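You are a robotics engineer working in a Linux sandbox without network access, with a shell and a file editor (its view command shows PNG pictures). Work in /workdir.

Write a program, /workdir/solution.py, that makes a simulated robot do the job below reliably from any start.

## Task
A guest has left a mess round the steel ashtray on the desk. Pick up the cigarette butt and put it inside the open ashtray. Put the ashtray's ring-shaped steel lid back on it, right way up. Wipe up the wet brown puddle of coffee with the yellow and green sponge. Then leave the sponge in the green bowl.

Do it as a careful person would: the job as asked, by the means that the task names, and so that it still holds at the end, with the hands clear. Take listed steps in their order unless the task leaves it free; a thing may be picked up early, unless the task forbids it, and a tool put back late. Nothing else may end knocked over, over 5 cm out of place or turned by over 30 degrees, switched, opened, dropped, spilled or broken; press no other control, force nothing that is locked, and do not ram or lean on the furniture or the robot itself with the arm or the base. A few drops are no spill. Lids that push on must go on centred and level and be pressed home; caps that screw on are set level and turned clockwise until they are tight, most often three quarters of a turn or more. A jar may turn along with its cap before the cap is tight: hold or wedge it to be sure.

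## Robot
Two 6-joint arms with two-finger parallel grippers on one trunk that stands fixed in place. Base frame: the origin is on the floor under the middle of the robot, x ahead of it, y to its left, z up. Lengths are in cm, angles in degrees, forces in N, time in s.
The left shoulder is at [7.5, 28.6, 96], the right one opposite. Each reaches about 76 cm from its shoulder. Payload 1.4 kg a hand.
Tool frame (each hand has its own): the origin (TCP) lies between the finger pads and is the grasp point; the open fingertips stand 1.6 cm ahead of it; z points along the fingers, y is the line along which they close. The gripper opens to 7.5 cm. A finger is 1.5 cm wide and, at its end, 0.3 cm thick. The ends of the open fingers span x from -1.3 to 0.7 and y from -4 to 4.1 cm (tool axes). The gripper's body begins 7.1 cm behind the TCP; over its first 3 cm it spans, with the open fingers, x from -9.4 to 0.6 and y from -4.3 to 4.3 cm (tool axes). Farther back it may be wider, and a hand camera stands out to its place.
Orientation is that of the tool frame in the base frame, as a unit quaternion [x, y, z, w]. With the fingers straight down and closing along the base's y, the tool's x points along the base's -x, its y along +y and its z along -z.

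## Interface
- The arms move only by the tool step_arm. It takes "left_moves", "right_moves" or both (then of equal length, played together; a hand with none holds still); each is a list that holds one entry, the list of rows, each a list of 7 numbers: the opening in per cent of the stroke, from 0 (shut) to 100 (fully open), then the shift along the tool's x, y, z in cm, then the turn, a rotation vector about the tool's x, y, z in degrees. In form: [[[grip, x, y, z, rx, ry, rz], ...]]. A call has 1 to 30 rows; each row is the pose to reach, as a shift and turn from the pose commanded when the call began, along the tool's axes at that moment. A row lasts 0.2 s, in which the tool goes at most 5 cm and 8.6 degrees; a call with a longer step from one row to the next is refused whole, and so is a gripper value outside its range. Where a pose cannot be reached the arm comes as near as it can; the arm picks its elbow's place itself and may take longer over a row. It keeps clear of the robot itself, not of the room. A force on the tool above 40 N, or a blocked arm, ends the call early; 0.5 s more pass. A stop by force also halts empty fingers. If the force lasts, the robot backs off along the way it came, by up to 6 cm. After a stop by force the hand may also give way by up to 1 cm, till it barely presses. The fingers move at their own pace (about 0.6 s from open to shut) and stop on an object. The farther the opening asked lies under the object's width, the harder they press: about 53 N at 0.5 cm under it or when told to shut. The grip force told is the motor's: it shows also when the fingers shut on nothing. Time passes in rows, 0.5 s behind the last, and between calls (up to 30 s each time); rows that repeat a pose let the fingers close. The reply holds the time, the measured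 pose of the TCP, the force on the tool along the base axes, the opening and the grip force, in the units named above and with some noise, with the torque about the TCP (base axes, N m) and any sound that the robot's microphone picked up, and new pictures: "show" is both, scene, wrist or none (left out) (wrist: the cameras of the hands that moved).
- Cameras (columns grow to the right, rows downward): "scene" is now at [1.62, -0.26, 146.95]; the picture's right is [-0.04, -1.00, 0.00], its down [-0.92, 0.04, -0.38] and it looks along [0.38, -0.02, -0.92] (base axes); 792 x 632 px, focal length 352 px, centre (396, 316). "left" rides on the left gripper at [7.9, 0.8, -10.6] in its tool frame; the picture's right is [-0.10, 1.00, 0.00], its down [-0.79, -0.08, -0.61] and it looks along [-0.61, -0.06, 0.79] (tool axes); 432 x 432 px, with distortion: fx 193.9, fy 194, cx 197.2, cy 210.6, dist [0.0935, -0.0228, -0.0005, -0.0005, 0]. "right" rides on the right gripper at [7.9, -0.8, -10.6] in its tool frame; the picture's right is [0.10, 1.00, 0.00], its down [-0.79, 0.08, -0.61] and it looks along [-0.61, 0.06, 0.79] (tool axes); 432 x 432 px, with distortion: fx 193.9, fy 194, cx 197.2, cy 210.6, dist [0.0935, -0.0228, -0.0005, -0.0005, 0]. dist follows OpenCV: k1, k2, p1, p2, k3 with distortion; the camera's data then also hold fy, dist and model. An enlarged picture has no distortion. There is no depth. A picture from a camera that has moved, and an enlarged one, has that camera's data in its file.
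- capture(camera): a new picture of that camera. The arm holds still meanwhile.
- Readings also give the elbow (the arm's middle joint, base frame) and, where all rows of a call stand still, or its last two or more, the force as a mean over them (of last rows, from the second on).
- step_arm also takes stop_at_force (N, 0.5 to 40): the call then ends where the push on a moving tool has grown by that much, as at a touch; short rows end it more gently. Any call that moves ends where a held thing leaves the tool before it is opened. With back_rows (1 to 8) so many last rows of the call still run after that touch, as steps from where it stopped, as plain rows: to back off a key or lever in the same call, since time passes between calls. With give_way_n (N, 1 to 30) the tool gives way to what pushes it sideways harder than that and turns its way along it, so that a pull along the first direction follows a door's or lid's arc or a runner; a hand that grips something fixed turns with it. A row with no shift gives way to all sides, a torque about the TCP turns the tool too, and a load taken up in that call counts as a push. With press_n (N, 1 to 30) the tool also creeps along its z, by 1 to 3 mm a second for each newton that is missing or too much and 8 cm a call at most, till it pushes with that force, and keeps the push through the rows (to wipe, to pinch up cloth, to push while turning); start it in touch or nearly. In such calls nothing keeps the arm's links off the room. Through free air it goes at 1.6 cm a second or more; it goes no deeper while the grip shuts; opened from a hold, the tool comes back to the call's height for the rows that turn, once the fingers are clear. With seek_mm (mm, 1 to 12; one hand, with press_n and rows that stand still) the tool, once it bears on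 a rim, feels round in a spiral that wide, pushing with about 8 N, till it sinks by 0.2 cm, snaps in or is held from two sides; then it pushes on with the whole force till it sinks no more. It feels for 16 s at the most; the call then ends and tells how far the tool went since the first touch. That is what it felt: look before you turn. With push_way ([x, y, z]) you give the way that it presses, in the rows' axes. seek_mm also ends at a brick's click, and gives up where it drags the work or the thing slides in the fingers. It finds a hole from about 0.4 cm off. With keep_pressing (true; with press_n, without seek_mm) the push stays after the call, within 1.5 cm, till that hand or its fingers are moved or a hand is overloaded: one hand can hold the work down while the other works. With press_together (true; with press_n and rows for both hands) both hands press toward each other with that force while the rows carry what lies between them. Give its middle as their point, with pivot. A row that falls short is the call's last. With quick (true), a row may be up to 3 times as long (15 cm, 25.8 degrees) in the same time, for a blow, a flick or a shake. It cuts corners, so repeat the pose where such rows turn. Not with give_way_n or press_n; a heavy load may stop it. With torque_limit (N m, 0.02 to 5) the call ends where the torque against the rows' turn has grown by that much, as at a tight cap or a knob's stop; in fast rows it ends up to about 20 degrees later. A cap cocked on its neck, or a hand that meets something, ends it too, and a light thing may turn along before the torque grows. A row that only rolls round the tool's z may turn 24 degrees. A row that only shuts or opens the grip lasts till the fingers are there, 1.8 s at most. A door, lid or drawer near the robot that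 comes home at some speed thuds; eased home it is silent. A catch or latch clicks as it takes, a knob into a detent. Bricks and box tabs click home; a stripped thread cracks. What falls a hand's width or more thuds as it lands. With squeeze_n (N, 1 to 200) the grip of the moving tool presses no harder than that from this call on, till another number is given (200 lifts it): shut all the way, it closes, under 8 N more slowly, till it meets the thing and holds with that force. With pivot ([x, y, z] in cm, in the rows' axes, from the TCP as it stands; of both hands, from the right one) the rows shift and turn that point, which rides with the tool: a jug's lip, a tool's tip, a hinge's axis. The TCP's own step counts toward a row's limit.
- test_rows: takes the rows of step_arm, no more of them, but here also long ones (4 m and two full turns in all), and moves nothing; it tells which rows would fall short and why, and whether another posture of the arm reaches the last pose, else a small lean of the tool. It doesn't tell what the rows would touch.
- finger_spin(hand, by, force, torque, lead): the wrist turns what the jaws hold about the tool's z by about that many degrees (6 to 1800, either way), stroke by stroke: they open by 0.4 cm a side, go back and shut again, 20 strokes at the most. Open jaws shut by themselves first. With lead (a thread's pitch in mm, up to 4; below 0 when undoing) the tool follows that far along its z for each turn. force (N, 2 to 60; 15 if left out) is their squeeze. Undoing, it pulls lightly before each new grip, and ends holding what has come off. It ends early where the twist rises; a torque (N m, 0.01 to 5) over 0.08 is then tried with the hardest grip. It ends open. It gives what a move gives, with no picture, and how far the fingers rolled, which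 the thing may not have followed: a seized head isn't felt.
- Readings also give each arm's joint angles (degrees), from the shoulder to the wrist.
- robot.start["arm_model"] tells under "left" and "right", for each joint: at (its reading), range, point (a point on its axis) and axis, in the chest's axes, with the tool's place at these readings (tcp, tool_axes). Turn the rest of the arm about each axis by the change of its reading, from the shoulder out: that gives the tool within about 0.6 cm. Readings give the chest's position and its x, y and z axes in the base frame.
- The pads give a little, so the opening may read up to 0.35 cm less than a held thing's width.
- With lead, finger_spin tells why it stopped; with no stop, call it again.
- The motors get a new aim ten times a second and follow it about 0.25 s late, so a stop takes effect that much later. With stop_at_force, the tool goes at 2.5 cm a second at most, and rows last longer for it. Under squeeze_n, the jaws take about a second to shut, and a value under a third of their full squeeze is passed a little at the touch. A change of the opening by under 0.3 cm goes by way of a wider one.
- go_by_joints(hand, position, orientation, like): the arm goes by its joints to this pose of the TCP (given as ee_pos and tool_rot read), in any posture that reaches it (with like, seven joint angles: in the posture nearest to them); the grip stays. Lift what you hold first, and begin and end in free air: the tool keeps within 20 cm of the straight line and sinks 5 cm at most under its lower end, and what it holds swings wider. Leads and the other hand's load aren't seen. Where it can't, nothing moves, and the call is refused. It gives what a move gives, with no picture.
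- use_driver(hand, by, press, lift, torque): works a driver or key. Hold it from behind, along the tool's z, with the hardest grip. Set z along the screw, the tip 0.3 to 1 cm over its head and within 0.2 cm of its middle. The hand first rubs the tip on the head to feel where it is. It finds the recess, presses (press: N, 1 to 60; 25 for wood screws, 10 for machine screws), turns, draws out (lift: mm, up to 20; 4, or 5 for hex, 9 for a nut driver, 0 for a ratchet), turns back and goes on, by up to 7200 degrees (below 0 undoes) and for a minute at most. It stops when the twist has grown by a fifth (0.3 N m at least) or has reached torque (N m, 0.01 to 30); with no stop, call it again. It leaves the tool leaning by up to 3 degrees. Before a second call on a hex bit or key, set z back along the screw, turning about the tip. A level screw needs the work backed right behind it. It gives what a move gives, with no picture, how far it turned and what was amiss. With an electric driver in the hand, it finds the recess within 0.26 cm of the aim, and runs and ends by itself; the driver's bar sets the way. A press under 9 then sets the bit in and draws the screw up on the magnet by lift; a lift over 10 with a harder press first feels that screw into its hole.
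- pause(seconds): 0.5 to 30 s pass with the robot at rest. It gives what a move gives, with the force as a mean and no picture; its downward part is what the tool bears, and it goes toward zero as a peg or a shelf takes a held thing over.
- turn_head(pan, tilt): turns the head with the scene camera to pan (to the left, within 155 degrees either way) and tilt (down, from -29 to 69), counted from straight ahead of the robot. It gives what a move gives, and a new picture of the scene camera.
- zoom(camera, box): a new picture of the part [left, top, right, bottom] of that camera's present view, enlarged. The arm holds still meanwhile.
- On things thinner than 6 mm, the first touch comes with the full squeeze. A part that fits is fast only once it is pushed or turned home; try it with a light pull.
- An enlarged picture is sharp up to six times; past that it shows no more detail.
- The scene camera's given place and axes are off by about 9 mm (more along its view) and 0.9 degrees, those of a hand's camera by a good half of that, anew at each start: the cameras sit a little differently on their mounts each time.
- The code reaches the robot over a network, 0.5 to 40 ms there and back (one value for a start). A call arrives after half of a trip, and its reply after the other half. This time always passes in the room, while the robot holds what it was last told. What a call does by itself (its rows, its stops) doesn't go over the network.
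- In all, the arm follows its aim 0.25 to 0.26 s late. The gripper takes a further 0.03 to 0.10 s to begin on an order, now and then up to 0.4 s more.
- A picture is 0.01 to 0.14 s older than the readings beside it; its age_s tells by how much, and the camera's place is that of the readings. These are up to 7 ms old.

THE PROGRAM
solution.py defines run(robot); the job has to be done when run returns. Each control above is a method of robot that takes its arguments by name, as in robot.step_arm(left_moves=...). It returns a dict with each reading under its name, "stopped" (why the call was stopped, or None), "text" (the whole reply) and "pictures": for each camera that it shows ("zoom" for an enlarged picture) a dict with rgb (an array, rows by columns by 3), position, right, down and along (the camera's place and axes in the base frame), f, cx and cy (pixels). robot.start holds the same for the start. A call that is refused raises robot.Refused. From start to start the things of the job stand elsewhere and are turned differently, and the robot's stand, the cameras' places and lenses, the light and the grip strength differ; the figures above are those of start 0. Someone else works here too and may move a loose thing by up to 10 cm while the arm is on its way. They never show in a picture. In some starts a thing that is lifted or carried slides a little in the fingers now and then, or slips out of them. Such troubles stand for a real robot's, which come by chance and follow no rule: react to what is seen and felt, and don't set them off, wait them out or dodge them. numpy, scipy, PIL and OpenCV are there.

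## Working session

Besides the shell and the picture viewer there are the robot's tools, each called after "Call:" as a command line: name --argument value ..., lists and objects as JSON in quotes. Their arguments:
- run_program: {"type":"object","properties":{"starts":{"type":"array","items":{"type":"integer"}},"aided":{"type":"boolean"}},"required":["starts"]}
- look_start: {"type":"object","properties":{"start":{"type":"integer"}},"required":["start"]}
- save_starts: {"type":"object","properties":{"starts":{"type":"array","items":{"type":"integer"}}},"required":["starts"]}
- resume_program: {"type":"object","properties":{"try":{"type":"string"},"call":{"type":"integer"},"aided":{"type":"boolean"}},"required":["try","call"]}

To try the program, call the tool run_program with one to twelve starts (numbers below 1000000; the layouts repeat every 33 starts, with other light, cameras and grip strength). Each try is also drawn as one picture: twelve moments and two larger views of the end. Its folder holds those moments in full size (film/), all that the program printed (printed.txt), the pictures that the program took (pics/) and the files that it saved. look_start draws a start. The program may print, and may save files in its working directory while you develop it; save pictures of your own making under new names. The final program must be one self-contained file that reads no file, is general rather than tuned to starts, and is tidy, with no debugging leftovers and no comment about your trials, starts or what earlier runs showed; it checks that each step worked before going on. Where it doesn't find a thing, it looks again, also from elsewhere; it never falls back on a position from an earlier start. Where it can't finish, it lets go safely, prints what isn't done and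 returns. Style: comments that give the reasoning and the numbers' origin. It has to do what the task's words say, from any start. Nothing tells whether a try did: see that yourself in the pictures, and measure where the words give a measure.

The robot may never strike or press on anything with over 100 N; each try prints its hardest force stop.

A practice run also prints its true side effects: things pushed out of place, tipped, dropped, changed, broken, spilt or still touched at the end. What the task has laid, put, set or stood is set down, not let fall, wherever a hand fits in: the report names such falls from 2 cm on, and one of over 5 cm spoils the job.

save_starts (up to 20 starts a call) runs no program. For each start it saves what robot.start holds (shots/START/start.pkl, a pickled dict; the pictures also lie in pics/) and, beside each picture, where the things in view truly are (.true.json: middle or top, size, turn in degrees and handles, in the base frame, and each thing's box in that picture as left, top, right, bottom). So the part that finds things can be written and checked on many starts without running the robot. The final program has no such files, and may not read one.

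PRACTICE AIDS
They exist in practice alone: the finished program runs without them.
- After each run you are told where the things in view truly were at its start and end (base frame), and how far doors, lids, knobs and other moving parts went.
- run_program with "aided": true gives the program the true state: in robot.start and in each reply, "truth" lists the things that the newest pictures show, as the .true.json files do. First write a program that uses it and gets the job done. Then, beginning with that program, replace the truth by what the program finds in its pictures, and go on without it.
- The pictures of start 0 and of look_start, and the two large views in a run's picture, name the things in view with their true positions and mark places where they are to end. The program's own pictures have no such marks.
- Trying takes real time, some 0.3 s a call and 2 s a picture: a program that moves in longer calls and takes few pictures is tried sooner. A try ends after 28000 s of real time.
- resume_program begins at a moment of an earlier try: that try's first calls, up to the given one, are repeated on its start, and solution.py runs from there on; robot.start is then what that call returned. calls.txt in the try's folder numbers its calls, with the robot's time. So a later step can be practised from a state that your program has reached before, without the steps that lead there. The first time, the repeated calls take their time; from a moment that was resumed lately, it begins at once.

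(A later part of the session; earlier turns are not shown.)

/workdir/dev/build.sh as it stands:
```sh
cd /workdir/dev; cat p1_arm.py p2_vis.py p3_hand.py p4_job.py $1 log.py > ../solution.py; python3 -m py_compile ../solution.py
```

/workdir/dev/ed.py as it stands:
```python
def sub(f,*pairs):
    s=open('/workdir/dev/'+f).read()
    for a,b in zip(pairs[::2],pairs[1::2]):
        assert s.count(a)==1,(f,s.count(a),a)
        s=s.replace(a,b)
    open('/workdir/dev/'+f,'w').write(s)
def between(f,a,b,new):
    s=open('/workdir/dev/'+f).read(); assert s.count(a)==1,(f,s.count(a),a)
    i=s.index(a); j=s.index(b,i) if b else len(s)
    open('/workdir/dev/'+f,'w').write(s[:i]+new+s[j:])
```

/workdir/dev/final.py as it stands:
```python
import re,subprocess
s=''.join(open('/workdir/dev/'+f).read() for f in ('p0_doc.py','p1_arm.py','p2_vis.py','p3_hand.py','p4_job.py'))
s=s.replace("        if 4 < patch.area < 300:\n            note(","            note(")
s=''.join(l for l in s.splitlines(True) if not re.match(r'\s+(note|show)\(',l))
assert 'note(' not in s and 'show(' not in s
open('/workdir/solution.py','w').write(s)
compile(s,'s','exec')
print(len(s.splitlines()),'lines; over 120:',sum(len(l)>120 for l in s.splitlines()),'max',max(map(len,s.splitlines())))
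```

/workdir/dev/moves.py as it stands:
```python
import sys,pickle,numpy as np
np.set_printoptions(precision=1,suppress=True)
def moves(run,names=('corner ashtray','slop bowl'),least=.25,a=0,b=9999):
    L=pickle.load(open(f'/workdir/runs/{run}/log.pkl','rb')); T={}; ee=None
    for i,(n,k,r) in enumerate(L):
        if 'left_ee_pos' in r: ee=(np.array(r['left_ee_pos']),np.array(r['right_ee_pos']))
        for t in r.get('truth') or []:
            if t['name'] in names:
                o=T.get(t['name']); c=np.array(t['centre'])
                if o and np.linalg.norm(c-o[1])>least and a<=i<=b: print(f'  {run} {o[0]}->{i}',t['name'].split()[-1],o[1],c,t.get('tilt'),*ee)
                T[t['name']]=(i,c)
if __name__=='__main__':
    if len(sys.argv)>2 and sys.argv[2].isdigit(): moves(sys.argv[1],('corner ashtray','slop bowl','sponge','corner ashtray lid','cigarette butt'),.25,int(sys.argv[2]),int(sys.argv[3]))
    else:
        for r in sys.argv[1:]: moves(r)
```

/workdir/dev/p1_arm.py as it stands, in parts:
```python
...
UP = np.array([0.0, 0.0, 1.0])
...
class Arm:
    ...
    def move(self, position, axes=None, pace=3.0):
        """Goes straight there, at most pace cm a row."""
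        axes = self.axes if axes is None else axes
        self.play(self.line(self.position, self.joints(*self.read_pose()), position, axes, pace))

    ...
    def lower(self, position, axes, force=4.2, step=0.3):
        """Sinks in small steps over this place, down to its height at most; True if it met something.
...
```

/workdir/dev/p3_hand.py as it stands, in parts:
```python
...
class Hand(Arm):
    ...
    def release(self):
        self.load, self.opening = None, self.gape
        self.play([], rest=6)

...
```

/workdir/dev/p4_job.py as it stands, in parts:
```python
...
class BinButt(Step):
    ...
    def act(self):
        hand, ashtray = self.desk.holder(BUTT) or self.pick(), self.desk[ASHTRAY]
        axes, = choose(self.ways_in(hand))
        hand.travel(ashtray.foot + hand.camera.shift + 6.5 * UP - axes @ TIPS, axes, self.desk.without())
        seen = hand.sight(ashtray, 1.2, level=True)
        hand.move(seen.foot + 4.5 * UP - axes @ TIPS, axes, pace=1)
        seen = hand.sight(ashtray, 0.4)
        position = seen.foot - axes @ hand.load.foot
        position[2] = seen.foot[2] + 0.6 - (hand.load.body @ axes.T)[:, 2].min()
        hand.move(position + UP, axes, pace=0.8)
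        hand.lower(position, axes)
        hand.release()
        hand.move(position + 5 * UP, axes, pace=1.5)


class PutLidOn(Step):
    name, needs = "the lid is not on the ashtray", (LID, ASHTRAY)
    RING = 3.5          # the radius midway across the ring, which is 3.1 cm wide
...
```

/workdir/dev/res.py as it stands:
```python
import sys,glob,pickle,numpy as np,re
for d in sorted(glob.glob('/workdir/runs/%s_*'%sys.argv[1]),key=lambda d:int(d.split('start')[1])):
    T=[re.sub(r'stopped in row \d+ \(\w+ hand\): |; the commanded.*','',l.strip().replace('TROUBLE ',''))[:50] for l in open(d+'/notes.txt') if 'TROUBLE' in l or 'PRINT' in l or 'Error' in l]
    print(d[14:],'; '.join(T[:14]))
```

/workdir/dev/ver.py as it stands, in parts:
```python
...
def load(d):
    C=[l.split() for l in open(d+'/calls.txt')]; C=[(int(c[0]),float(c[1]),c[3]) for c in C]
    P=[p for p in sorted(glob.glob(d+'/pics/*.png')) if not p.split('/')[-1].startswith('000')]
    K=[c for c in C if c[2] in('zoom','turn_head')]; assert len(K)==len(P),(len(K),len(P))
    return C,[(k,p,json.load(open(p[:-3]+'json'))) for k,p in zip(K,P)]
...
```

Call:
run_program --starts '[58,88,24,27,57,60,112]' --aided true

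```text
start 58: the program ran to its end; ended at 289 s after 195 calls; force stops 0; side effects: none; picture: runs/037_start58/film.png
truly, at the start (base frame, cm): cigarette butt middle [43.2, -4.6, 75.4], turned -158.0 degrees; corner ashtray middle [57.7, -9.0, 76.7], turned -145.0 degrees; corner ashtray lid middle [38.7, 7.9, 75.7], turned -46.0 degrees; sponge middle [46.3, 26.5, 76.6]; slop bowl middle [59.9, 31.9, 78.5], turned 45.0 degrees; flask cap middle [8.7, -50.7, 92.6], turned 180.0 degrees; yellow flask middle [8.7, -50.7, 82.8], turned 180.0 degrees; crumpled tissue middle [6.4, -58.4, 73.9], its own corners [[4.7, -54.6, 76.3], [8.9, -54.4, 73.8], [9.9, -60.7, 75.7], [6.1, -61.8, 77.2]], 55% lying open; talc bottle middle [2.6, -60.9, 78.3], turned -130.0 degrees; middle desk drawer middle [53.0, 8.5, 63.8], slid to 0.0 (shut 0.0, open 29.0)
truly, at the end (base frame, cm): cigarette butt middle [57.3, -9.1, 75.8], turned -161.0 degrees; corner ashtray middle [57.7, -9.0, 76.7], turned -145.0 degrees; corner ashtray lid middle [57.8, -9.0, 78.3], turned -69.0 degrees; sponge middle [59.9, 31.9, 80.3]; slop bowl middle [59.9, 31.9, 78.5], turned 45.0 degrees; flask cap middle [8.7, -50.7, 92.6], turned 180.0 degrees; yellow flask middle [8.7, -50.7, 82.8], turned 180.0 degrees; black flip-top case middle [1.2, -65.9, 75.7], turned 180.0 degrees
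truly, parts that move: middle desk drawer slides from 0 (shut) to 290 (open) mm: 0 at the start, 0 to 0 on the way, 0 at the end; right desk drawer slides from 0 (shut) to 290 (open) mm: 0 at the start, 0 to 0 on the way, 0 at the end; socket switch turns from -7 (shut) to 7 (open) degrees: -7 at the start, -7 to -7 on the way, -7 at the end; left desk drawer slides from 0 (shut) to 290 (open) mm: 0 at the start, 0 to 0 on the way, 0 at the end; surface cleaner bottle trigger turns from 0 (shut) to 20 (open) degrees: -0 at the start, -0 to -0 on the way, -0 at the end

start 88: the program ran to its end; ended at 278 s after 194 calls; force stops 0; side effects: none; picture: runs/037_start88/film.png
truly, at the start (base frame, cm): cigarette butt middle [36.3, -11.1, 75.4], turned 41.0 degrees; corner ashtray middle [58.3, -7.1, 76.7], turned 98.0 degrees; corner ashtray lid middle [35.0, 3.9, 75.7], turned -101.0 degrees; sponge middle [40.7, 15.6, 76.6]; slop bowl middle [47.2, 33.2, 78.5], turned 42.0 degrees; middle desk drawer middle [48.0, 3.5, 63.8], slid to 0.0 (shut 0.0, open 29.0)
truly, at the end (base frame, cm): cigarette butt middle [58.9, -6.7, 75.8], turned 18.0 degrees; corner ashtray middle [58.2, -7.1, 76.7], turned 98.0 degrees; corner ashtray lid middle [58.1, -7.1, 78.3], turned -127.0 degrees; sponge middle [47.2, 33.2, 80.3]; slop bowl middle [47.2, 33.2, 78.5], turned 42.0 degrees; yellow flask middle [3.7, -55.7, 82.8], turned 180.0 degrees; right desk drawer middle [48.4, -36.2, 64.1], slid to 0.0 (shut 0.0, open 29.0); talc bottle middle [-2.4, -65.9, 78.3], turned -130.0 degrees
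truly, parts that move: middle desk drawer slides from 0 (shut) to 290 (open) mm: 0 at the start, 0 to 0 on the way, 0 at the end; right desk drawer slides from 0 (shut) to 290 (open) mm: 0 at the start, 0 to 0 on the way, 0 at the end; socket switch turns from -7 (shut) to 7 (open) degrees: -7 at the start, -7 to -7 on the way, -7 at the end; left desk drawer slides from 0 (shut) to 290 (open) mm: 0 at the start, 0 to 0 on the way, 0 at the end

start 24: the program ran to its end; ended at 277 s after 184 calls; force stops 0; side effects: none; picture: runs/037_start24/film.png
truly, at the start (base frame, cm): cigarette butt middle [39.2, -36.8, 75.4], turned -68.0 degrees; corner ashtray middle [41.2, -17.7, 76.7], turned 18.0 degrees; corner ashtray lid middle [37.9, 0.0, 75.7], turned -16.0 degrees; sponge middle [38.6, 16.1, 76.6]; slop bowl middle [62.8, 23.4, 78.7], turned 176.0 degrees
truly, at the end (base frame, cm): cigarette butt middle [42.3, -17.1, 75.8], turned 18.0 degrees; corner ashtray middle [41.6, -17.5, 76.7], turned 21.0 degrees; corner ashtray lid middle [41.7, -17.5, 78.3], turned -40.0 degrees; sponge middle [62.7, 23.4, 80.6]; slop bowl middle [62.8, 23.4, 78.7], turned 176.0 degrees; yellow flask middle [8.7, -60.7, 82.8], turned 180.0 degrees
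truly, parts that move: right desk drawer slides from 0 (shut) to 290 (open) mm: 0 at the start, 0 to 0 on the way, 0 at the end; socket switch turns from -7 (shut) to 7 (open) degrees: -7 at the start, -7 to -7 on the way, -7 at the end; middle desk drawer slides from 0 (shut) to 290 (open) mm: 0 at the start, 0 to 0 on the way, 0 at the end; left desk drawer slides from 0 (shut) to 290 (open) mm: 0 at the start, 0 to 0 on the way, 0 at the end; kettle switch turns from 0 (shut) to 14 (open) degrees: 0 at the start, 0 to 0 on the way, 0 at the end; surface cleaner bottle trigger turns from 0 (shut) to 20 (open) degrees: -0 at the start, -0 to -0 on the way, -0 at the end

start 27: the program ran to its end; ended at 257 s after 179 calls; force stops 0; side effects: none; picture: runs/037_start27/film.png
truly, at the start (base frame, cm): cigarette butt middle [40.3, -8.5, 75.4], turned 10.0 degrees; corner ashtray middle [39.7, -17.9, 76.7], turned 170.0 degrees; corner ashtray lid middle [33.1, 1.6, 75.7], turned -97.0 degrees; sponge middle [39.5, 22.1, 76.6]; slop bowl middle [63.2, 15.3, 78.5], turned -9.0 degrees; middle desk drawer middle [48.0, 3.5, 63.8], slid to 0.0 (shut 0.0, open 29.0)
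truly, at the end (base frame, cm): cigarette butt middle [40.4, -16.7, 75.8], turned 11.0 degrees; corner ashtray middle [39.7, -17.4, 76.7], turned 165.0 degrees; corner ashtray lid middle [39.7, -17.3, 78.3], turned -125.0 degrees; sponge middle [63.2, 15.2, 80.6]; slop bowl middle [63.2, 15.3, 78.5], turned -9.0 degrees; yellow flask middle [3.7, -55.7, 82.8], turned -180.0 degrees; crumpled tissue middle [1.4, -63.4, 73.9], its own corners [[-0.3, -59.6, 76.3], [3.9, -59.4, 73.8], [4.9, -65.7, 75.7], [1.1, -66.8, 77.2]], 55% lying open; right desk drawer middle [48.4, -36.2, 64.1], slid to 0.0 (shut 0.0, open 29.0); talc bottle middle [-2.4, -65.9, 78.3], turned -130.0 degrees
truly, parts that move: middle desk drawer slides from 0 (shut) to 290 (open) mm: 0 at the start, 0 to 0 on the way, 0 at the end; right desk drawer slides from 0 (shut) to 290 (open) mm: 0 at the start, 0 to 0 on the way, 0 at the end; socket switch turns from -7 (shut) to 7 (open) degrees: -7 at the start, -7 to -7 on the way, -7 at the end; left desk drawer slides from 0 (shut) to 290 (open) mm: 0 at the start, 0 to 0 on the way, 0 at the end; kettle switch turns from 0 (shut) to 14 (open) degrees: 0 at the start, 0 to 0 on the way, 0 at the end; surface cleaner bottle trigger turns from 0 (shut) to 20 (open) degrees: -0 at the start, -0 to -0 on the way, -0 at the end

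start 57: the program ran to its end; ended at 420 s after 288 calls; force stops 0; side effects: none; picture: runs/037_start57/film.png
truly, at the start (base frame, cm): cigarette butt middle [39.2, -36.8, 75.4], turned -68.0 degrees; corner ashtray middle [41.2, -17.7, 76.7], turned 18.0 degrees; corner ashtray lid middle [37.9, 0.0, 75.7], turned -16.0 degrees; sponge middle [38.6, 16.1, 76.6]; slop bowl middle [62.8, 23.4, 78.7], turned 176.0 degrees
truly, at the end (base frame, cm): cigarette butt middle [42.6, -17.2, 75.8], turned 22.0 degrees; corner ashtray middle [41.8, -17.7, 76.7], turned 22.0 degrees; corner ashtray lid middle [41.8, -17.8, 78.3], turned -80.0 degrees; sponge middle [62.7, 23.3, 80.7]; slop bowl middle [62.8, 23.3, 78.7], turned 176.0 degrees; yellow flask middle [8.7, -60.7, 82.8], turned 180.0 degrees
truly, parts that move: right desk drawer slides from 0 (shut) to 290 (open) mm: 0 at the start, 0 to 0 on the way, 0 at the end; socket switch turns from -7 (shut) to 7 (open) degrees: -7 at the start, -7 to -7 on the way, -7 at the end; middle desk drawer slides from 0 (shut) to 290 (open) mm: 0 at the start, 0 to 0 on the way, 0 at the end; left desk drawer slides from 0 (shut) to 290 (open) mm: 0 at the start, 0 to 0 on the way, 0 at the end; kettle switch turns from 0 (shut) to 14 (open) degrees: 0 at the start, 0 to 0 on the way, 0 at the end; surface cleaner bottle trigger turns from 0 (shut) to 20 (open) degrees: -0 at the start, -0 to -0 on the way, -0 at the end

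start 60: the program ran to its end; ended at 272 s after 187 calls; force stops 0; side effects: none; picture: runs/037_start60/film.png
truly, at the start (base frame, cm): cigarette butt middle [40.3, -8.5, 75.4], turned 10.0 degrees; corner ashtray middle [39.7, -17.9, 76.7], turned 170.0 degrees; corner ashtray lid middle [33.1, 1.6, 75.7], turned -97.0 degrees; sponge middle [39.5, 22.1, 76.6]; slop bowl middle [63.2, 15.3, 78.5], turned -9.0 degrees; middle desk drawer middle [48.0, 3.5, 63.8], slid to 0.0 (shut 0.0, open 29.0)
truly, at the end (base frame, cm): cigarette butt middle [40.4, -17.2, 75.8], turned 23.0 degrees; corner ashtray middle [40.5, -17.3, 76.7], turned 177.0 degrees; corner ashtray lid middle [40.4, -17.4, 78.3], turned -128.0 degrees; sponge middle [63.2, 15.2, 80.4]; slop bowl middle [63.2, 15.2, 78.5], turned -8.0 degrees; yellow flask middle [3.7, -55.7, 82.8], turned 180.0 degrees; crumpled tissue middle [1.4, -63.4, 73.9], its own corners [[-0.3, -59.6, 76.3], [3.9, -59.4, 73.8], [4.9, -65.7, 75.7], [1.1, -66.8, 77.2]], 55% lying open; right desk drawer middle [48.4, -36.2, 64.1], slid to 0.0 (shut 0.0, open 29.0); talc bottle middle [-2.4, -65.9, 78.3], turned -130.0 degrees
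truly, parts that move: middle desk drawer slides from 0 (shut) to 290 (open) mm: 0 at the start, 0 to 0 on the way, 0 at the end; right desk drawer slides from 0 (shut) to 290 (open) mm: 0 at the start, 0 to 0 on the way, 0 at the end; left desk drawer slides from 0 (shut) to 290 (open) mm: 0 at the start, 0 to 0 on the way, 0 at the end; kettle switch turns from 0 (shut) to 14 (open) degrees: 0 at the start, 0 to 0 on the way, 0 at the end; surface cleaner bottle trigger turns from 0 (shut) to 20 (open) degrees: -0 at the start, -0 to -0 on the way, -0 at the end

start 112: the program ran to its end; ended at 310 s after 210 calls; force stops 0; side effects: none; picture: runs/037_start112/film.png
truly, at the start (base frame, cm): cigarette butt middle [48.7, -24.6, 75.4], turned 30.0 degrees; corner ashtray middle [60.3, -5.8, 76.7], turned 138.0 degrees; corner ashtray lid middle [34.7, -1.6, 75.7], turned -165.0 degrees; sponge middle [41.6, 27.1, 76.6]; slop bowl middle [57.4, 31.2, 78.7], turned 169.0 degrees; middle desk drawer middle [48.0, 3.5, 63.8], slid to 0.0 (shut 0.0, open 29.0)
truly, at the end (base frame, cm): cigarette butt middle [60.8, -5.2, 75.8], turned 25.0 degrees; corner ashtray middle [60.3, -5.8, 76.7], turned 138.0 degrees; corner ashtray lid middle [60.1, -5.7, 78.3], turned 161.0 degrees; sponge middle [57.3, 31.1, 80.5]; slop bowl middle [57.4, 31.1, 78.7], turned 169.0 degrees; yellow flask middle [3.7, -55.7, 82.8], turned 180.0 degrees; crumpled tissue middle [1.4, -63.4, 73.9], its own corners [[-0.3, -59.6, 76.3], [3.9, -59.4, 73.8], [4.9, -65.7, 75.7], [1.1, -66.8, 77.2]], 55% lying open; right desk drawer middle [48.4, -36.2, 64.1], slid to 0.0 (shut 0.0, open 29.0); talc bottle middle [-2.4, -65.9, 78.3], turned -130.0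 degrees
truly, parts that move: middle desk drawer slides from 0 (shut) to 290 (open) mm: 0 at the start, 0 to 0 on the way, 0 at the end; right desk drawer slides from 0 (shut) to 290 (open) mm: 0 at the start, 0 to 0 on the way, 0 at the end; socket switch turns from -7 (shut) to 7 (open) degrees: -7 at the start, -7 to -7 on the way, -7 at the end; left desk drawer slides from 0 (shut) to 290 (open) mm: 0 at the start, 0 to 0 on the way, 0 at the end; kettle switch turns from 0 (shut) to 14 (open) degrees: 0 at the start, 0 to 0 on the way, 0 at the end; surface cleaner bottle trigger turns from 0 (shut) to 20 (open) degrees: -0 at the start, -0 to -0 on the way, -0 at the end
```

```bash
cd /workdir/dev; python3 res.py 037; python3 moves.py 037_start24 037_start27 037_start57 037_start60; grep -v 'lower\|butt?\|puddle?\|stroke' ../runs/037_start60/notes.txt | cut -c1-170 | sed -n 1,70p
```

```text
037_start24 
037_start27 
037_start57 23 a thing seems to have been moved; 87 the held thing left the tool; 115 the fingers did not get round the lid's ring; 140 the fingers did not get round the lid's ring
037_start58 
037_start60 
037_start88 
037_start112 61 a thing seems to have been moved
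  037_start24 46->47 ashtray [ 41.2 -17.7  76.7] [ 41.7 -17.5  76.7] 0 [20.9 40.4 98.1] [ 41.9 -16.7  77. ]
  037_start27 45->46 ashtray [ 39.7 -17.9  76.7] [ 39.8 -17.4  76.7] 0 [20.9 40.5 97.9] [ 40.1 -17.3  77. ]
  037_start57 59->60 ashtray [ 41.2 -17.7  76.7] [ 41.7 -17.6  76.7] 0 [20.8 40.5 98. ] [ 41.9 -16.8  76.9]
  037_start60 47->48 ashtray [ 39.8 -17.9  76.8] [ 40.5 -17.3  76.7] 0 [20.9 40.5 98. ] [ 40.7 -17.1  77.1]
5   fit 0 bowl head [65.32 14.27 73.97] n [-1.01  0.31] d [ 0.87  0.22 -1.03] s 0.85 true [63.2, 15.3, 78.5] 0
6   fit 1 lid head [35.46  1.19 73.04] n [-0.26  0.52] d [ 0.76  0.09 -1.96] s 0.75 true [33.1, 1.6, 75.7] 0
7   fit 2 ashtray head [ 41.3  -18.21  74.02] n [-1.17 -0.33] d [ 0.3  -0.06 -0.98] s 0.75 true [39.7, -17.9, 76.7] 0
8   fit 3 sponge head [42.21 21.55 72.98] n [-2.03  0.72] d [ 1.11  0.51 -2.02] s 0.88 true [39.5, 22.1, 76.6] None
9 advance -1.79
11   fit 4 bowl head [64.28 14.27 75.44] n [-0.93  0.28] d [-0.17 -0.13  0.44] s 0.85 true [63.2, 15.3, 78.5] 0
12   fit 5 lid head [34.43  1.19 74.51] n [-0.03 -0.02] d [ 0.08  0.09 -0.49] s 0.77 true [33.1, 1.6, 75.7] 0
13   fit 6 ashtray head [ 40.26 -18.2   75.51] n [-1.22 -0.44] d [-0.39  0.3   0.51] s 0.76 true [39.7, -17.9, 76.7] 0
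14   fit 7 sponge head [41.15 21.53 74.51] n [-2.01  0.66] d [ 0.31  0.04 -0.49] s 0.89 true [39.5, 22.1, 76.6] None
16 cost -1.17
16 plan butt right 3.2 [29.84 52.79 77.67 49.54  0.    8.55]
19    tip 88 0.25 9.13 75.72
19    tip 88 0.26 9.38 101.35
21    tip 122 0.19 13.13 88.31
21    tip 121 0.22 14.9 123.17
21 mount right [ 0.68  0.3  -0.44  0.09  0.13 -0.18] [ 0.09  0.01  0.14 -0.44 -0.39  0.07  0.21  0.33]
23 sight [39.18 -8.23 75.  ] shift [-1.81  0.86  0.  ] sag [0. 0. 0.]
25 sight [39.83 -8.2  75.  ] shift [-1.17  0.89  0.  ] sag [0. 0. 0.]
35 sight [39.32 -8.57 75.12] shift [-1.68  0.52  0.12] sag [0. 0. 0.]
35 butt off [-0.48 -0.36  0.  ] -0.16 -10.83
36 take 0.62 [40.22 -7.69 76.64] [-1.78 -0.84  4.3 ]
36 cost 0.0
39   fit 8 ashtray hand [ 39.52 -17.64  74.95] n [ 1.32 -1.9 ] d [ 0.74  0.2  -0.17] s 0.74 true [39.7, -17.9, 76.7] 0
39 sight [ 39.71 -17.9   74.96] shift [-0.75  0.45 -0.04] sag [-2.24 -0.57  0.  ]
41   fit 9 ashtray hand [ 39.67 -17.84  75.  ] n [ 0.25 -0.86] d [-0.04  0.06  0.04] s 0.8 true [39.7, -17.9, 76.7] 0
41 sight [ 39.67 -17.84  75.  ] shift [-0.78  0.46  0.  ] sag [-2.24 -0.57  0.  ]
54   fit 10 bowl head [64.31 14.28 75.41] n [-0.99  0.25] d [-0.14 -0.12  0.41] s 0.85 true [63.2, 15.3, 78.5] 0
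55   fit 11 lid head [34.44  1.19 74.5 ] n [-0.19 -0.01] d [ 0.09  0.09 -0.5 ] s 0.77 true [33.1, 1.6, 75.7] 0
56   fit 12 ashtray head [ 41.05 -17.63  75.49] n [-1.3  -0.47] d [-0.3   0.17  0.49] s 0.74 true [40.5, -17.3, 76.7] 0
57   fit 13 sponge head [41.15 21.53 74.5 ] n [-1.97  0.77] d [ 0.3   0.04 -0.5 ] s 0.89 true [39.5, 22.1, 76.6] None
58 lid on?
58 cost -1.82
58 plan lid right [0.45 3.5  1.6 ] [ 42.08  38.51 104.29  17.8    2.88  -1.38]
60    side True 0.73 0.51
60   fit 14 lid hand [33.04  2.09 75.05] n [-0.46 -0.49] d [-0.4   0.44  0.05] s 0.73 true [33.1, 1.6, 75.7] 0
60 sight [32.98  2.03 75.05] shift [-1.24  0.84  0.05] sag [-2.27  0.1   0.01]
62    side True 0.69 0.47
62   fit 15 lid hand [32.99  2.03 75.03] n [0.14 0.03] d [ 0.01  0.   -0.02] s 0.69 true [33.1, 1.6, 75.7] 0
62 sight [33.01  2.03 75.03] shift [-1.21  0.85  0.03] sag [-2.35 -0.01  0.01]
70    side True 0.61 0.41
70   fit 16 lid hand [33.02  2.08 75.01] n [-0.09 -0.58] d [ 0.01  0.04 -0.01] s 0.61 true [33.1, 1.6, 75.7] 0
70 sight [33.02  2.08 75.01] shift [-1.2   0.88  0.01] sag [-2.35 -0.01  0.01]
70 lid off [ 0.03  0.08 -0.18]
71 take 3.32 [35.28 -0.38 76.83] [0.79 0.38 3.73]
73    side True 0.63 0.37
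73   fit 17 lid hand [33.32  2.32 76.78] n [ 0.77 -0.31] d [0.42 0.36 0.05] s 0.63 true [33.4, 1.9, 77.4] 1
73 load [-0.01  3.29  1.9 ] [-0.34 -0.01 -0.94] 3.35
73 cost 0.0
76    side True 0.67 0.4
76   fit 18 lid hand [ 39.7  -16.96  81.96] n [0.98 0.77] d [-0.03 -0.    0.02] s 0.67 true [39.5, -17.1, 82.8] 1
76 load [0.01 3.3  1.87] [-0.35 -0.   -0.94] 3.35
77   fit 19 lid head [ 40.38 -17.55  81.74] n [0.73 1.41] d [-0.52  0.29 -0.2 ] s 0.66 true [39.5, -17.1, 82.8] 1
77 offset [-0.96  0.32  6.94] was [-0.34 -0.06  6.94]
79   fit 20 ashtray hand [ 40.53 -17.51  74.49] n [2.39 4.33] d [-0.15 -0.24 -0.53] s 0.65 true [40.5, -17.3, 76.7] 0
79 sight [ 40.53 -17.51  74.49] shift [-0.57  0.53 -0.53] sag [-2.35 -0.01  0.01]
80   fit 21 ashtray head [ 41.21 -17.76  74.99] n [-0.25 -0.24] d [-0.04  0.02 -0.01] s 0.72 true [40.5, -17.3, 76.7] 0
81   fit 22 lid head [ 41.27 -17.86  81.4 ] n [0.09 1.36] d [ 0.13 -0.08 -0.44] s 0.62 true [40.3, -17.4, 82.4] 0
81 offset [-0.22  0.07  6.84] was [-0.1  -0.01  6.84]
83    side True 0.63 0.46
83   fit 23 lid hand [ 40.68 -17.3   78.89] n [-0.13  0.03] d [ 0.03  0.02 -0.02] s 0.63 true [40.4, -17.4, 79.8] 0
83 load [-0.01  3.3   1.89] [-0.34 -0.01 -0.94] 3.35
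84   fit 24 lid head [ 41.31 -17.93  78.91] n [0.24 1.3 ] d [ 0.19 -0.16 -0.24] s 0.63 true [40.4, -17.4, 79.8] 0
84 offset [-0.06 -0.05  4.15] was [-0.13  0.01  4.15]
85 down [-0.11 -0.    0.14] [-0.37  0.47  3.01]
86 down [-0.05  0.07  0.08] [-5.07 -1.75  6.5 ]
93   fit 25 bowl head [64.33 14.28 75.4 ] n [-1.03  0.27] d [-0.12 -0.12  0.4 ] s 0.85 true [63.2, 15.3, 78.5] 0
94   fit 26 lid head [ 41.91 -18.12  76.45] n [-1.81  0.19] d [-0.84  0.38  1.45] s 0.74 true [40.4, -17.4, 78.3] 0
95   fit 27 sponge head [41.12 21.5  74.57] n [-1.91  0.97] d [ 0.26  0.01 -0.43] s 0.88 true [39.5, 22.1, 76.6] None
95 lid on? [0.   0.   2.55] 0.0
95 lid on? [0.   0.   2.55] 0.0
```

View /workdir/runs/035_start88/film.png

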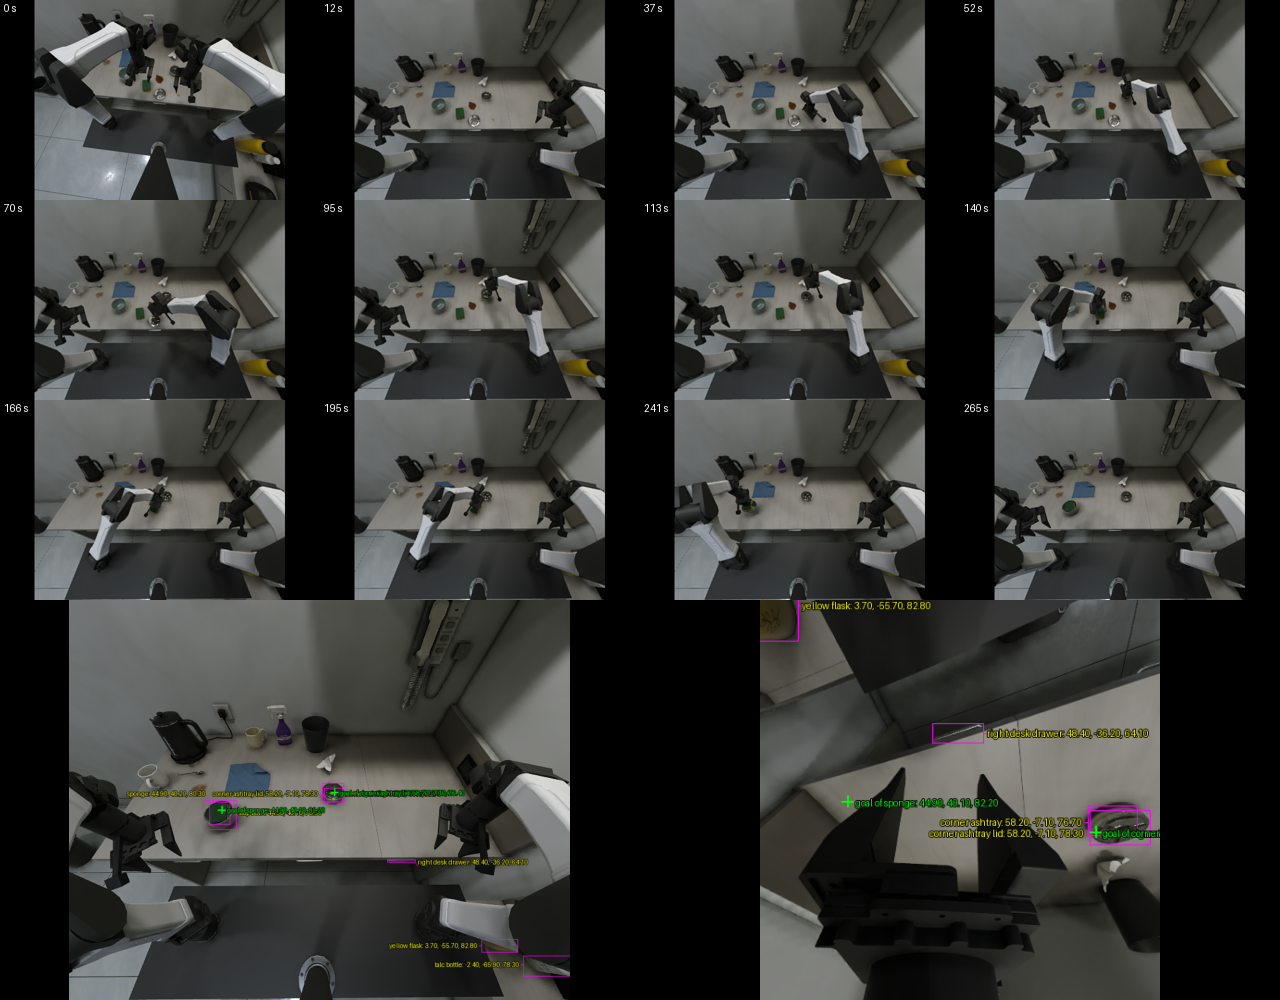

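```bash
cd /workdir/dev; for s in 60 24 27 58 88; do echo == $s; awk '$1>=33 && $1<=52' ../runs/037_start$s/notes.txt | grep 'lower\|take\|butt off\|sight' | cut -c1-150; done; sed -n 42,51p ../runs/037_start60/calls.txt | cut -c1-100
python3 - <<'EOF'
from ver import *
C,Z=load('/workdir/runs/035_start88')
W=[z for z in Z if z[0][2]=='turn_head']
print([(z[0]) for z in W])
ims=[]
for z in W:
    im=cv2.imread(z[1])[170:370,150:470]; im=cv2.resize((255*(im/255)**.7).astype('uint8'),(400,250)); cv2.putText(im,'%d s'%z[0][1],(2,18),0,.6,(0,0,255),2); ims.append(im)
import glob
F=sorted(glob.glob('/workdir/runs/035_start88/film/*.png')); print(F)
for f in [f for f in F if 'scene' in f or True][7:11]:
    im=cv2.imread(f)[200:400,150:470]; im=cv2.resize((255*(im/255)**.7).astype('uint8'),(400,250)); cv2.putText(im,f.split('/')[-1],(2,18),0,.6,(0,0,255),2); ims.append(im)
cv2.imwrite('a.png',np.vstack([np.hstack(ims[i:i+3]) for i in (0,3,6)]))
EOF
```

```text
== 60
33    lower 76.24 [-0.04 -0.01 76.74] [-1.92 -0.83  3.67]
34    lower 75.94 [-0.04 -0.01 76.72] [-0.53 -0.06  5.7 ]
35 sight [39.32 -8.57 75.12] shift [-1.68  0.52  0.12] sag [0. 0. 0.]
35 butt off [-0.48 -0.36  0.  ] -0.16 -10.83
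36 take 0.62 [40.22 -7.69 76.64] [-1.78 -0.84  4.3 ]
39 sight [ 39.71 -17.9   74.96] shift [-0.75  0.45 -0.04] sag [-2.24 -0.57  0.  ]
41 sight [ 39.67 -17.84  75.  ] shift [-0.78  0.46  0.  ] sag [-2.24 -0.57  0.  ]
43    lower 77.94 [ 0.06 -0.2  77.9 ] [-1.05 -0.48  1.61]
44    lower 77.64 [ 0.04 -0.14 77.72] [0.2  0.02 2.16]
45    lower 77.34 [ 0.01 -0.22 77.43] [ 0.93 -0.05  1.46]
46    lower 77.04 [ 0.01 -0.19 77.29] [ 0.02 -0.1   3.21]
47    lower 76.74 [-0.   -0.19 77.1 ] [ 0.44 -0.04  3.22]
== 24
33    lower 76.14 [-0.04 -0.03 76.44] [-1.9   1.04  4.12]
34    lower 75.84 [-0.02 -0.02 76.41] [-2.81  1.15  5.08]
35 sight [ 38.63 -36.9   74.81] shift [-0.25 -0.74 -0.19] sag [0. 0. 0.]
35 butt off [-0.03  0.1   0.  ] 0.01 0.48
36 take 0.65 [ 39.16 -37.39  76.39] [-1.77  0.93  4.91]
39 sight [ 41.27 -17.22  74.88] shift [ 0.53  0.06 -0.12] sag [1.   2.04 0.  ]
41 sight [ 41.36 -17.26  74.91] shift [ 0.59  0.19 -0.09] sag [1.   2.04 0.  ]
43    lower 77.8 [ 0.02  0.02 77.83] [-1.03 -0.65  2.05]
44    lower 77.5 [ 0.08  0.04 77.51] [-0.2  -0.68  1.71]
45    lower 77.2 [ 0.05  0.   77.17] [-0.28 -0.36  2.28]
46    lower 76.9 [ 0.07  0.04 76.99] [ 0.07 -0.24  3.3 ]
== 27
33    lower 76.06 [ 0.01 -0.   76.73] [ 0.7  -0.08  5.21]
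34 sight [39.27 -8.43 75.13] shift [-2.04 -0.28  0.13] sag [0. 0. 0.]
34 butt off [-0.03 -0.17  0.  ] -0.14 -11.08
35 take 0.65 [39.73 -7.72 76.65] [-0.26  0.02  4.28]
38 sight [ 39.67 -17.85  75.04] shift [-1.15 -0.42  0.04] sag [-1.86 -0.33  0.  ]
40 sight [ 39.65 -17.84  74.95] shift [-1.15 -0.41 -0.05] sag [-1.86 -0.33  0.  ]
42    lower 77.82 [-0.05 -0.13 77.86] [-1.44 -0.82  1.94]
43    lower 77.52 [-0.01 -0.16 77.56] [ 0.28 -0.11  2.11]
44    lower 77.22 [ 0.03 -0.14 77.23] [0.29 0.18 1.5 ]
45    lower 76.92 [-0.06 -0.16 76.96] [-1.91 -0.92  2.81]
== 58
33    lower 76.18 [-0.   -0.03 76.89] [-2.99 -2.37  4.42]
34 sight [43.8  -2.99 75.26] shift [0.21 0.78 0.26] sag [ 0.  0. -0.]
34 butt off [-0.32 -0.13  0.  ] -0.0 2.44
35 take 0.63 [44.43 -2.54 76.89] [1.29 0.64 4.05]
38 sight [58.04 -8.28 76.06] shift [ 0.3  -0.08  1.06] sag [ 1.59  3.78 -0.  ]
40 sight [57.98 -8.31 76.2 ] shift [ 0.25 -0.16  1.2 ] sag [ 1.59  3.78 -0.  ]
42    lower 80.06 [ 0.02  0.01 80.08] [-2.2  -0.88  1.64]
43    lower 79.76 [-0.05  0.03 79.8 ] [-0.85 -0.46  2.25]
44    lower 79.46 [-0.06  0.03 79.5 ] [0.66 0.33 1.74]
45    lower 79.16 [-0.03  0.06 79.34] [-2.76 -1.4   2.8 ]
46    lower 78.86 [-0.02  0.09 79.3 ] [2.13 1.03 3.94]
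47    lower 78.56 [-0.    0.14 79.3 ] [1.02 0.59 5.07]
== 88
33    lower 76.08 [-0.17  0.15 76.57] [0.13 0.8  4.96]
34 sight [ 35.96 -11.68  74.97] shift [ 0.46 -1.17 -0.03] sag [0. 0. 0.]
34 butt off [ 0.1  -0.15  0.  ] -0.18 4.98
35 take 0.63 [ 36.14 -11.07  76.55] [-1.05  0.42  5.  ]
38 sight [58.64 -7.14 75.18] shift [ 1.13 -0.99  0.18] sag [ 1.09 -0.81 -0.  ]
40 sight [58.56 -7.05 75.14] shift [ 1.06 -0.91  0.14] sag [ 1.09 -0.81 -0.  ]
42    lower 79.04 [-0.14 -0.11 78.98] [1.28 0.07 1.62]
43    lower 78.74 [-0.14 -0.11 78.76] [ 0.86 -0.44  1.78]
44    lower 78.44 [-0.2  -0.16 78.38] [-4.27 -1.96  1.93]
45    lower 78.14 [-0.05 -0.08 78.21] [-0.45 -0.74  2.09]
46    lower 77.84 [-0.01 -0.08 77.92] [-0.41 -0.54  2.07]
42 48.1 s step_arm
43 49.2 s step_arm
44 50.3 s step_arm
45 51.4 s step_arm
46 52.6 s step_arm
47 53.7 s step_arm
48 55.6 s step_arm
49 57.5 s step_arm
50 59.7 s step_arm
51 62.6 s step_arm
[(3, 6.9, 'turn_head'), (50, 61.5, 'turn_head'), (91, 118.1, 'turn_head'), (157, 228.7, 'turn_head'), (183, 262.0, 'turn_head')]
['/workdir/runs/035_start88/film/00_0s.png', '/workdir/runs/035_start88/film/01_12s.png', '/workdir/runs/035_start88/film/02_37s.png', '/workdir/runs/035_start88/film/03_52s.png', '/workdir/runs/035_start88/film/04_70s.png', '/workdir/runs/035_start88/film/05_95s.png', '/workdir/runs/035_start88/film/06_113s.png', '/workdir/runs/035_start88/film/07_140s.png', '/workdir/runs/035_start88/film/08_166s.png', '/workdir/runs/035_start88/film/09_195s.png', '/workdir/runs/035_start88/film/10_241s.png', '/workdir/runs/035_start88/film/11_265s.png']
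```

View /workdir/dev/a.png

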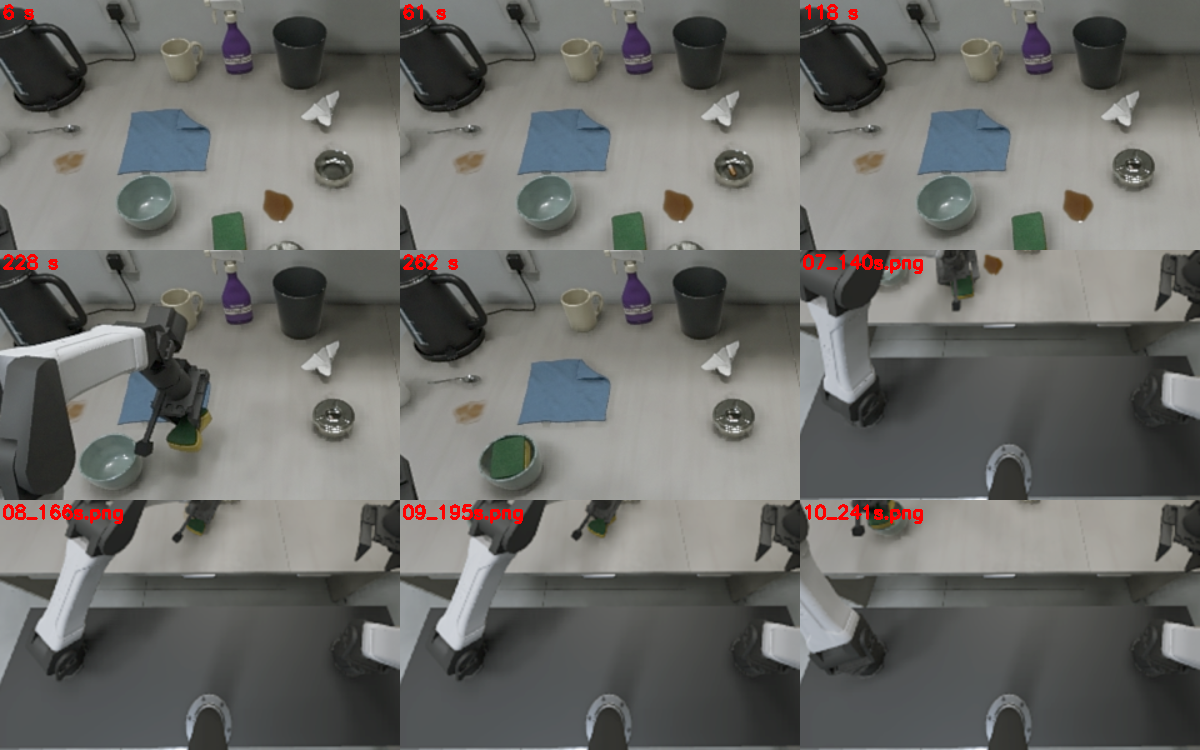

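```bash
cd /workdir/dev; python3 - <<'EOF'
from ed import *
sub('p4_job.py',
"""        hand.lower(position, axes)
        hand.release()
        hand.move(position + 5 * UP, axes, pace=1.5)
""",
"""        hand.lower(position, axes)
        # Fingers that bear on the floor, or open as far as the rim, would take the light ashtray along.
        hand.move(hand.position + 0.2 * UP, axes)
        hand.gape = hand.width + 1
        hand.release()
        hand.move(position + 5 * UP, axes, pace=1.5)
""")
EOF
sh build.sh; awk '$1>=80 && $1<=175' ../runs/037_start57/notes.txt | grep -v 'butt?\|puddle?\|stroke\|bowl\|sponge\|side' | cut -c1-170
```

```text
80    lower 77.25 [-0.04 -0.11 77.37] [ 0.19 -0.08  2.03]
81    lower 77.05 [-0.   -0.08 77.26] [0.18 0.05 2.95]
82   fit 20 lid hand [38.03  1.43 75.49] n [-0.17 -0.41] d [ 0.05 -0.01 -0.04] s 0.58 true [37.9, 0.0, 75.7] 0
82 sight [38.03  1.43 75.49] shift [-0.02 -0.17  0.49] sag [1.27 1.97 0.01]
82 lid off [ 0.05  0.07 -0.12]
83 take 3.35 [40.18 -1.32 77.26] [-0.04 -0.15  2.53]
85   fit 21 lid hand [38.18  1.3  77.09] n [-0.21 -0.24] d [0.39 0.14 0.02] s 0.6 true [38.1, -0.1, 77.3] 1
85 load [0.07 3.34 1.83] [-0.33 -0.   -0.95] 3.35
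85 cost 0.0
87 STOP stopped in row 12 (right hand): the held thing left the tool; the commanded pose is now th 2.44 0.0 [-4.5 -1.7 -1.9]
87 TROUBLE stopped in row 12 (right hand): the held thing left the tool; the commanded pose is now the measured one
95   fit 23 lid head [ 40.09 -11.55  76.2 ] n [-11.96   9.08] d [-0.21 -0.05  1.2 ] s 0.48 true [39.3, -13.1, 77.8] 26
96   fit 24 lid head [69.68 25.87 75.04] n [-5.27 -0.18] d [ 0.33 -0.08  0.04] s 0.15 true [39.3, -13.1, 77.8] 26
97   fit 25 lid head [41.04 18.22 74.2 ] n [-0.31  1.32] d [ 0.39 -0.03 -0.8 ] s 0.17 true [39.3, -13.1, 77.8] 26
98   fit 26 lid head [ 40.41 -11.93  75.6 ] n [-13.64  19.78] d [ 0.11 -0.43  0.6 ] s 0.66 true [39.3, -13.1, 77.8] 26
100   fit 28 lid head [ 40.16 -11.88  76.1 ] n [-13.09  20.71] d [-0.25  0.05  0.5 ] s 0.67 true [39.3, -13.1, 77.8] 26
101   fit 29 ashtray head [ 41.89 -15.87  74.99] n [-0.47 -0.28] d [-0.04  0.05 -0.01] s 0.75 true [41.7, -17.6, 76.7] 0
101 lid on?
101 cost 1.05
101 plan lid left [ 0.45 -3.5   1.6 ] [-57.74  43.23 103.84   4.2   34.87 -84.03]
104    tip 80 0.31 17.06 121.65
104    tip 76 0.27 18.23 117.66
106    tip 107 0.25 14.7 118.88
106    tip 104 0.2 14.5 107.51
106 mount left [-0.76  0.64  1.15  0.02  0.21  0.26] [ 0.41 -0.48 -0.24 -0.26 -0.25  0.19  0.16  0.53]
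108   fit 30 lid hand [ 39.95 -13.23  77.06] n [-12.25  23.49] d [ 0.35 -1.35 -0.1 ] s 0.67 true [39.3, -13.1, 77.8] 26
108 sight [ 40.09 -12.78  76.88] shift [ 0.47 -1.07 -0.28] sag [2.43 1.87 0.49]
110   fit 31 lid hand [ 40.22 -12.81  76.9 ] n [-12.46  20.08] d [ 0.13 -0.02  0.02] s 0.64 true [39.3, -13.1, 77.8] 26
110 sight [ 40.25 -12.84  76.99] shift [ 0.63 -1.12 -0.17] sag [2.5  0.9  0.56]
113    lower 77.39 [-0.47  0.17 77.47] [-3.98  5.27  4.2 ]
114    lower 77.19 [-0.47  0.16 77.46] [-3.35  3.87  4.84]
115   fit 32 lid hand [ 40.17 -12.93  77.  ] n [-13.21  20.72] d [-0.08 -0.1   0.01] s 0.55 true [39.3, -13.1, 77.8] 26
115 sight [ 40.17 -12.93  77.  ] shift [ 0.55 -1.22 -0.16] sag [2.5  0.9  0.56]
115 lid off [ 0.29 -0.07 -0.7 ]
115 TROUBLE the fingers did not get round the lid's ring
123   fit 34 lid head [ 39.87 -11.5   76.65] n [-8.7   9.85] d [-0.43 -0.    1.65] s 0.48 true [39.3, -13.1, 77.8] 26
124   fit 35 lid head [69.4  25.8  75.39] n [-0.55  0.9 ] d [ 0.05 -0.15  0.39] s 0.16 true [39.3, -13.1, 77.8] 26
125   fit 36 lid head [40.96 18.2  74.31] n [0.54 1.09] d [ 0.31 -0.05 -0.69] s 0.19 true [39.3, -13.1, 77.8] 26
126   fit 37 lid head [ 40.34 -11.92  75.69] n [-12.79  19.45] d [ 0.04 -0.42  0.69] s 0.65 true [39.3, -13.1, 77.8] 26
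128   fit 39 lid head [ 40.37 -11.92  75.64] n [-12.89  19.66] d [ 0.03 -0.01 -0.05] s 0.67 true [39.3, -13.1, 77.8] 26
129   fit 40 ashtray head [ 41.87 -15.86  75.03] n [-0.38 -0.32] d [0.02 0.02 0.03] s 0.74 true [41.7, -17.6, 76.7] 0
129 lid on?
129 cost 1.05
129 plan lid right [ 0.45 -3.5   1.6 ] [ 45.98  34.8  114.83  12.3  -28.81   5.11]
131   fit 41 lid hand [ 39.43 -11.93  77.71] n [-11.87  22.41] d [-0.18 -0.07  0.15] s 0.65 true [39.3, -13.1, 77.8] 26
131 sight [ 39.59 -11.5   77.57] shift [-0.04  0.2   0.5 ] sag [ 3.14 -0.44  0.58]
133   fit 42 lid hand [ 39.53 -11.69  77.29] n [-13.43  19.03] d [-0.05 -0.19 -0.28] s 0.6 true [39.3, -13.1, 77.8] 26
133 sight [ 39.49 -11.73  77.32] shift [-0.14 -0.04  0.25] sag [2.94 0.36 0.39]
137    lower 78.38 [ 0.02  0.48 78.58] [-0.78  1.42  1.98]
138    lower 78.18 [ 0.03  0.49 78.56] [-1.3   0.89  3.85]
139    lower 77.98 [ 0.11  0.46 78.52] [-0.83  2.2   5.1 ]
140   fit 43 lid hand [ 39.84 -12.08  77.38] n [-11.49  19.23] d [ 0.35 -0.34  0.06] s 0.59 true [39.7, -13.1, 77.8] 26
140 sight [ 39.84 -12.08  77.38] shift [ 0.25 -0.39  0.32] sag [2.94 0.36 0.39]
140 lid off [-0.02 -0.42 -1.35]
140 TROUBLE the fingers did not get round the lid's ring
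148   fit 45 lid head [ 41.02 -11.92  75.17] n [-8.62 15.17] d [ 0.02 -0.42  0.17] s 0.48 true [39.7, -13.0, 77.9] 26
149   fit 46 lid head [ 43.91 -17.4   73.4 ] n [-0.21 -7.55] d [ 0.81 -0.3  -1.6 ] s 0.18 true [39.7, -13.0, 77.9] 26
150   fit 47 lid head [ 40.35 -11.79  76.62] n [-10.81  21.04] d [-0.65 -0.29  1.62] s 0.68 true [39.7, -13.0, 77.9] 26
151   fit 48 ashtray head [37.96 17.74 77.9 ] n [-3.91  0.06] d [-0.94 -0.86  2.9 ] s 0.27 true [41.8, -17.7, 76.7] 0
152   fit 49 ashtray head [38.18 17.89 78.06] n [-6.87 -1.99] d [-0.72 -0.71  3.06] s 0.33 true [41.8, -17.7, 76.7] 0
154   fit 51 lid head [ 40.6  -11.83  76.14] n [-11.51  22.12] d [ 0.25 -0.04 -0.48] s 0.71 true [39.7, -13.0, 77.9] 26
155   fit 52 ashtray head [ 41.95 -15.98  75.08] n [-0.41 -0.14] d [ 0.09 -0.1   0.08] s 0.7 true [41.8, -17.7, 76.7] 0
155 lid on?
155 cost 0.92
155 plan lid left [ 0.45 -3.5   1.6 ] [-53.69  41.28 112.28 -14.14  26.04 -65.38]
158   fit 53 lid hand [ 40.39 -13.03  77.  ] n [-10.29  22.42] d [-0.2  -0.14 -0.04] s 0.67 true [39.7, -13.0, 77.9] 26
158 sight [ 40.58 -12.98  77.01] shift [ 0.54 -1.32 -0.18] sag [3.62 0.32 0.86]
160   fit 54 lid hand [ 40.64 -12.91  77.02] n [-12.19  21.29] d [0.06 0.08 0.  ] s 0.64 true [39.7, -13.0, 77.9] 26
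160 sight [ 40.6  -12.95  77.06] shift [ 0.55 -1.29 -0.14] sag [2.56 0.08 0.64]
163    lower 77.47 [-0.34  0.3  77.39] [-2.4   2.94  3.44]
164    lower 77.27 [-0.32  0.31 77.38] [-2.44  3.77  4.58]
165    lower 77.07 [-0.32  0.32 77.36] [-3.24  4.39  5.71]
166   fit 55 lid hand [ 40.5  -13.02  77.01] n [-10.87  22.09] d [-0.1  -0.07 -0.05] s 0.55 true [39.9, -12.9, 77.8] 26
166 sight [ 40.5  -13.02  77.01] shift [ 0.47 -1.36 -0.19] sag [2.56 0.08 0.64]
166 lid off [ 0.12 -0.22 -0.65]
167 take 3.29 [38.88 -9.13 77.21] [-2.35  3.39  3.36]
169   fit 56 lid hand [ 40.34 -12.33  78.43] n [-10.32  21.5 ] d [0.07 0.4  0.03] s 0.52 true [39.7, -12.2, 79.1] 24
169 load [ 0.44 -3.33  1.94] [-0.58 -0.   -0.81] 3.29
```

```bash
cd /workdir/dev; python3 final.py; cp ../solution.py final_v3.py; mkdir -p old6; cp p?_*.py old6/; python3 -m pyflakes ../solution.py 2>&1 | head
```

```text
1517 lines; over 120: 0 max 120
python3.13: No module named pyflakes
```

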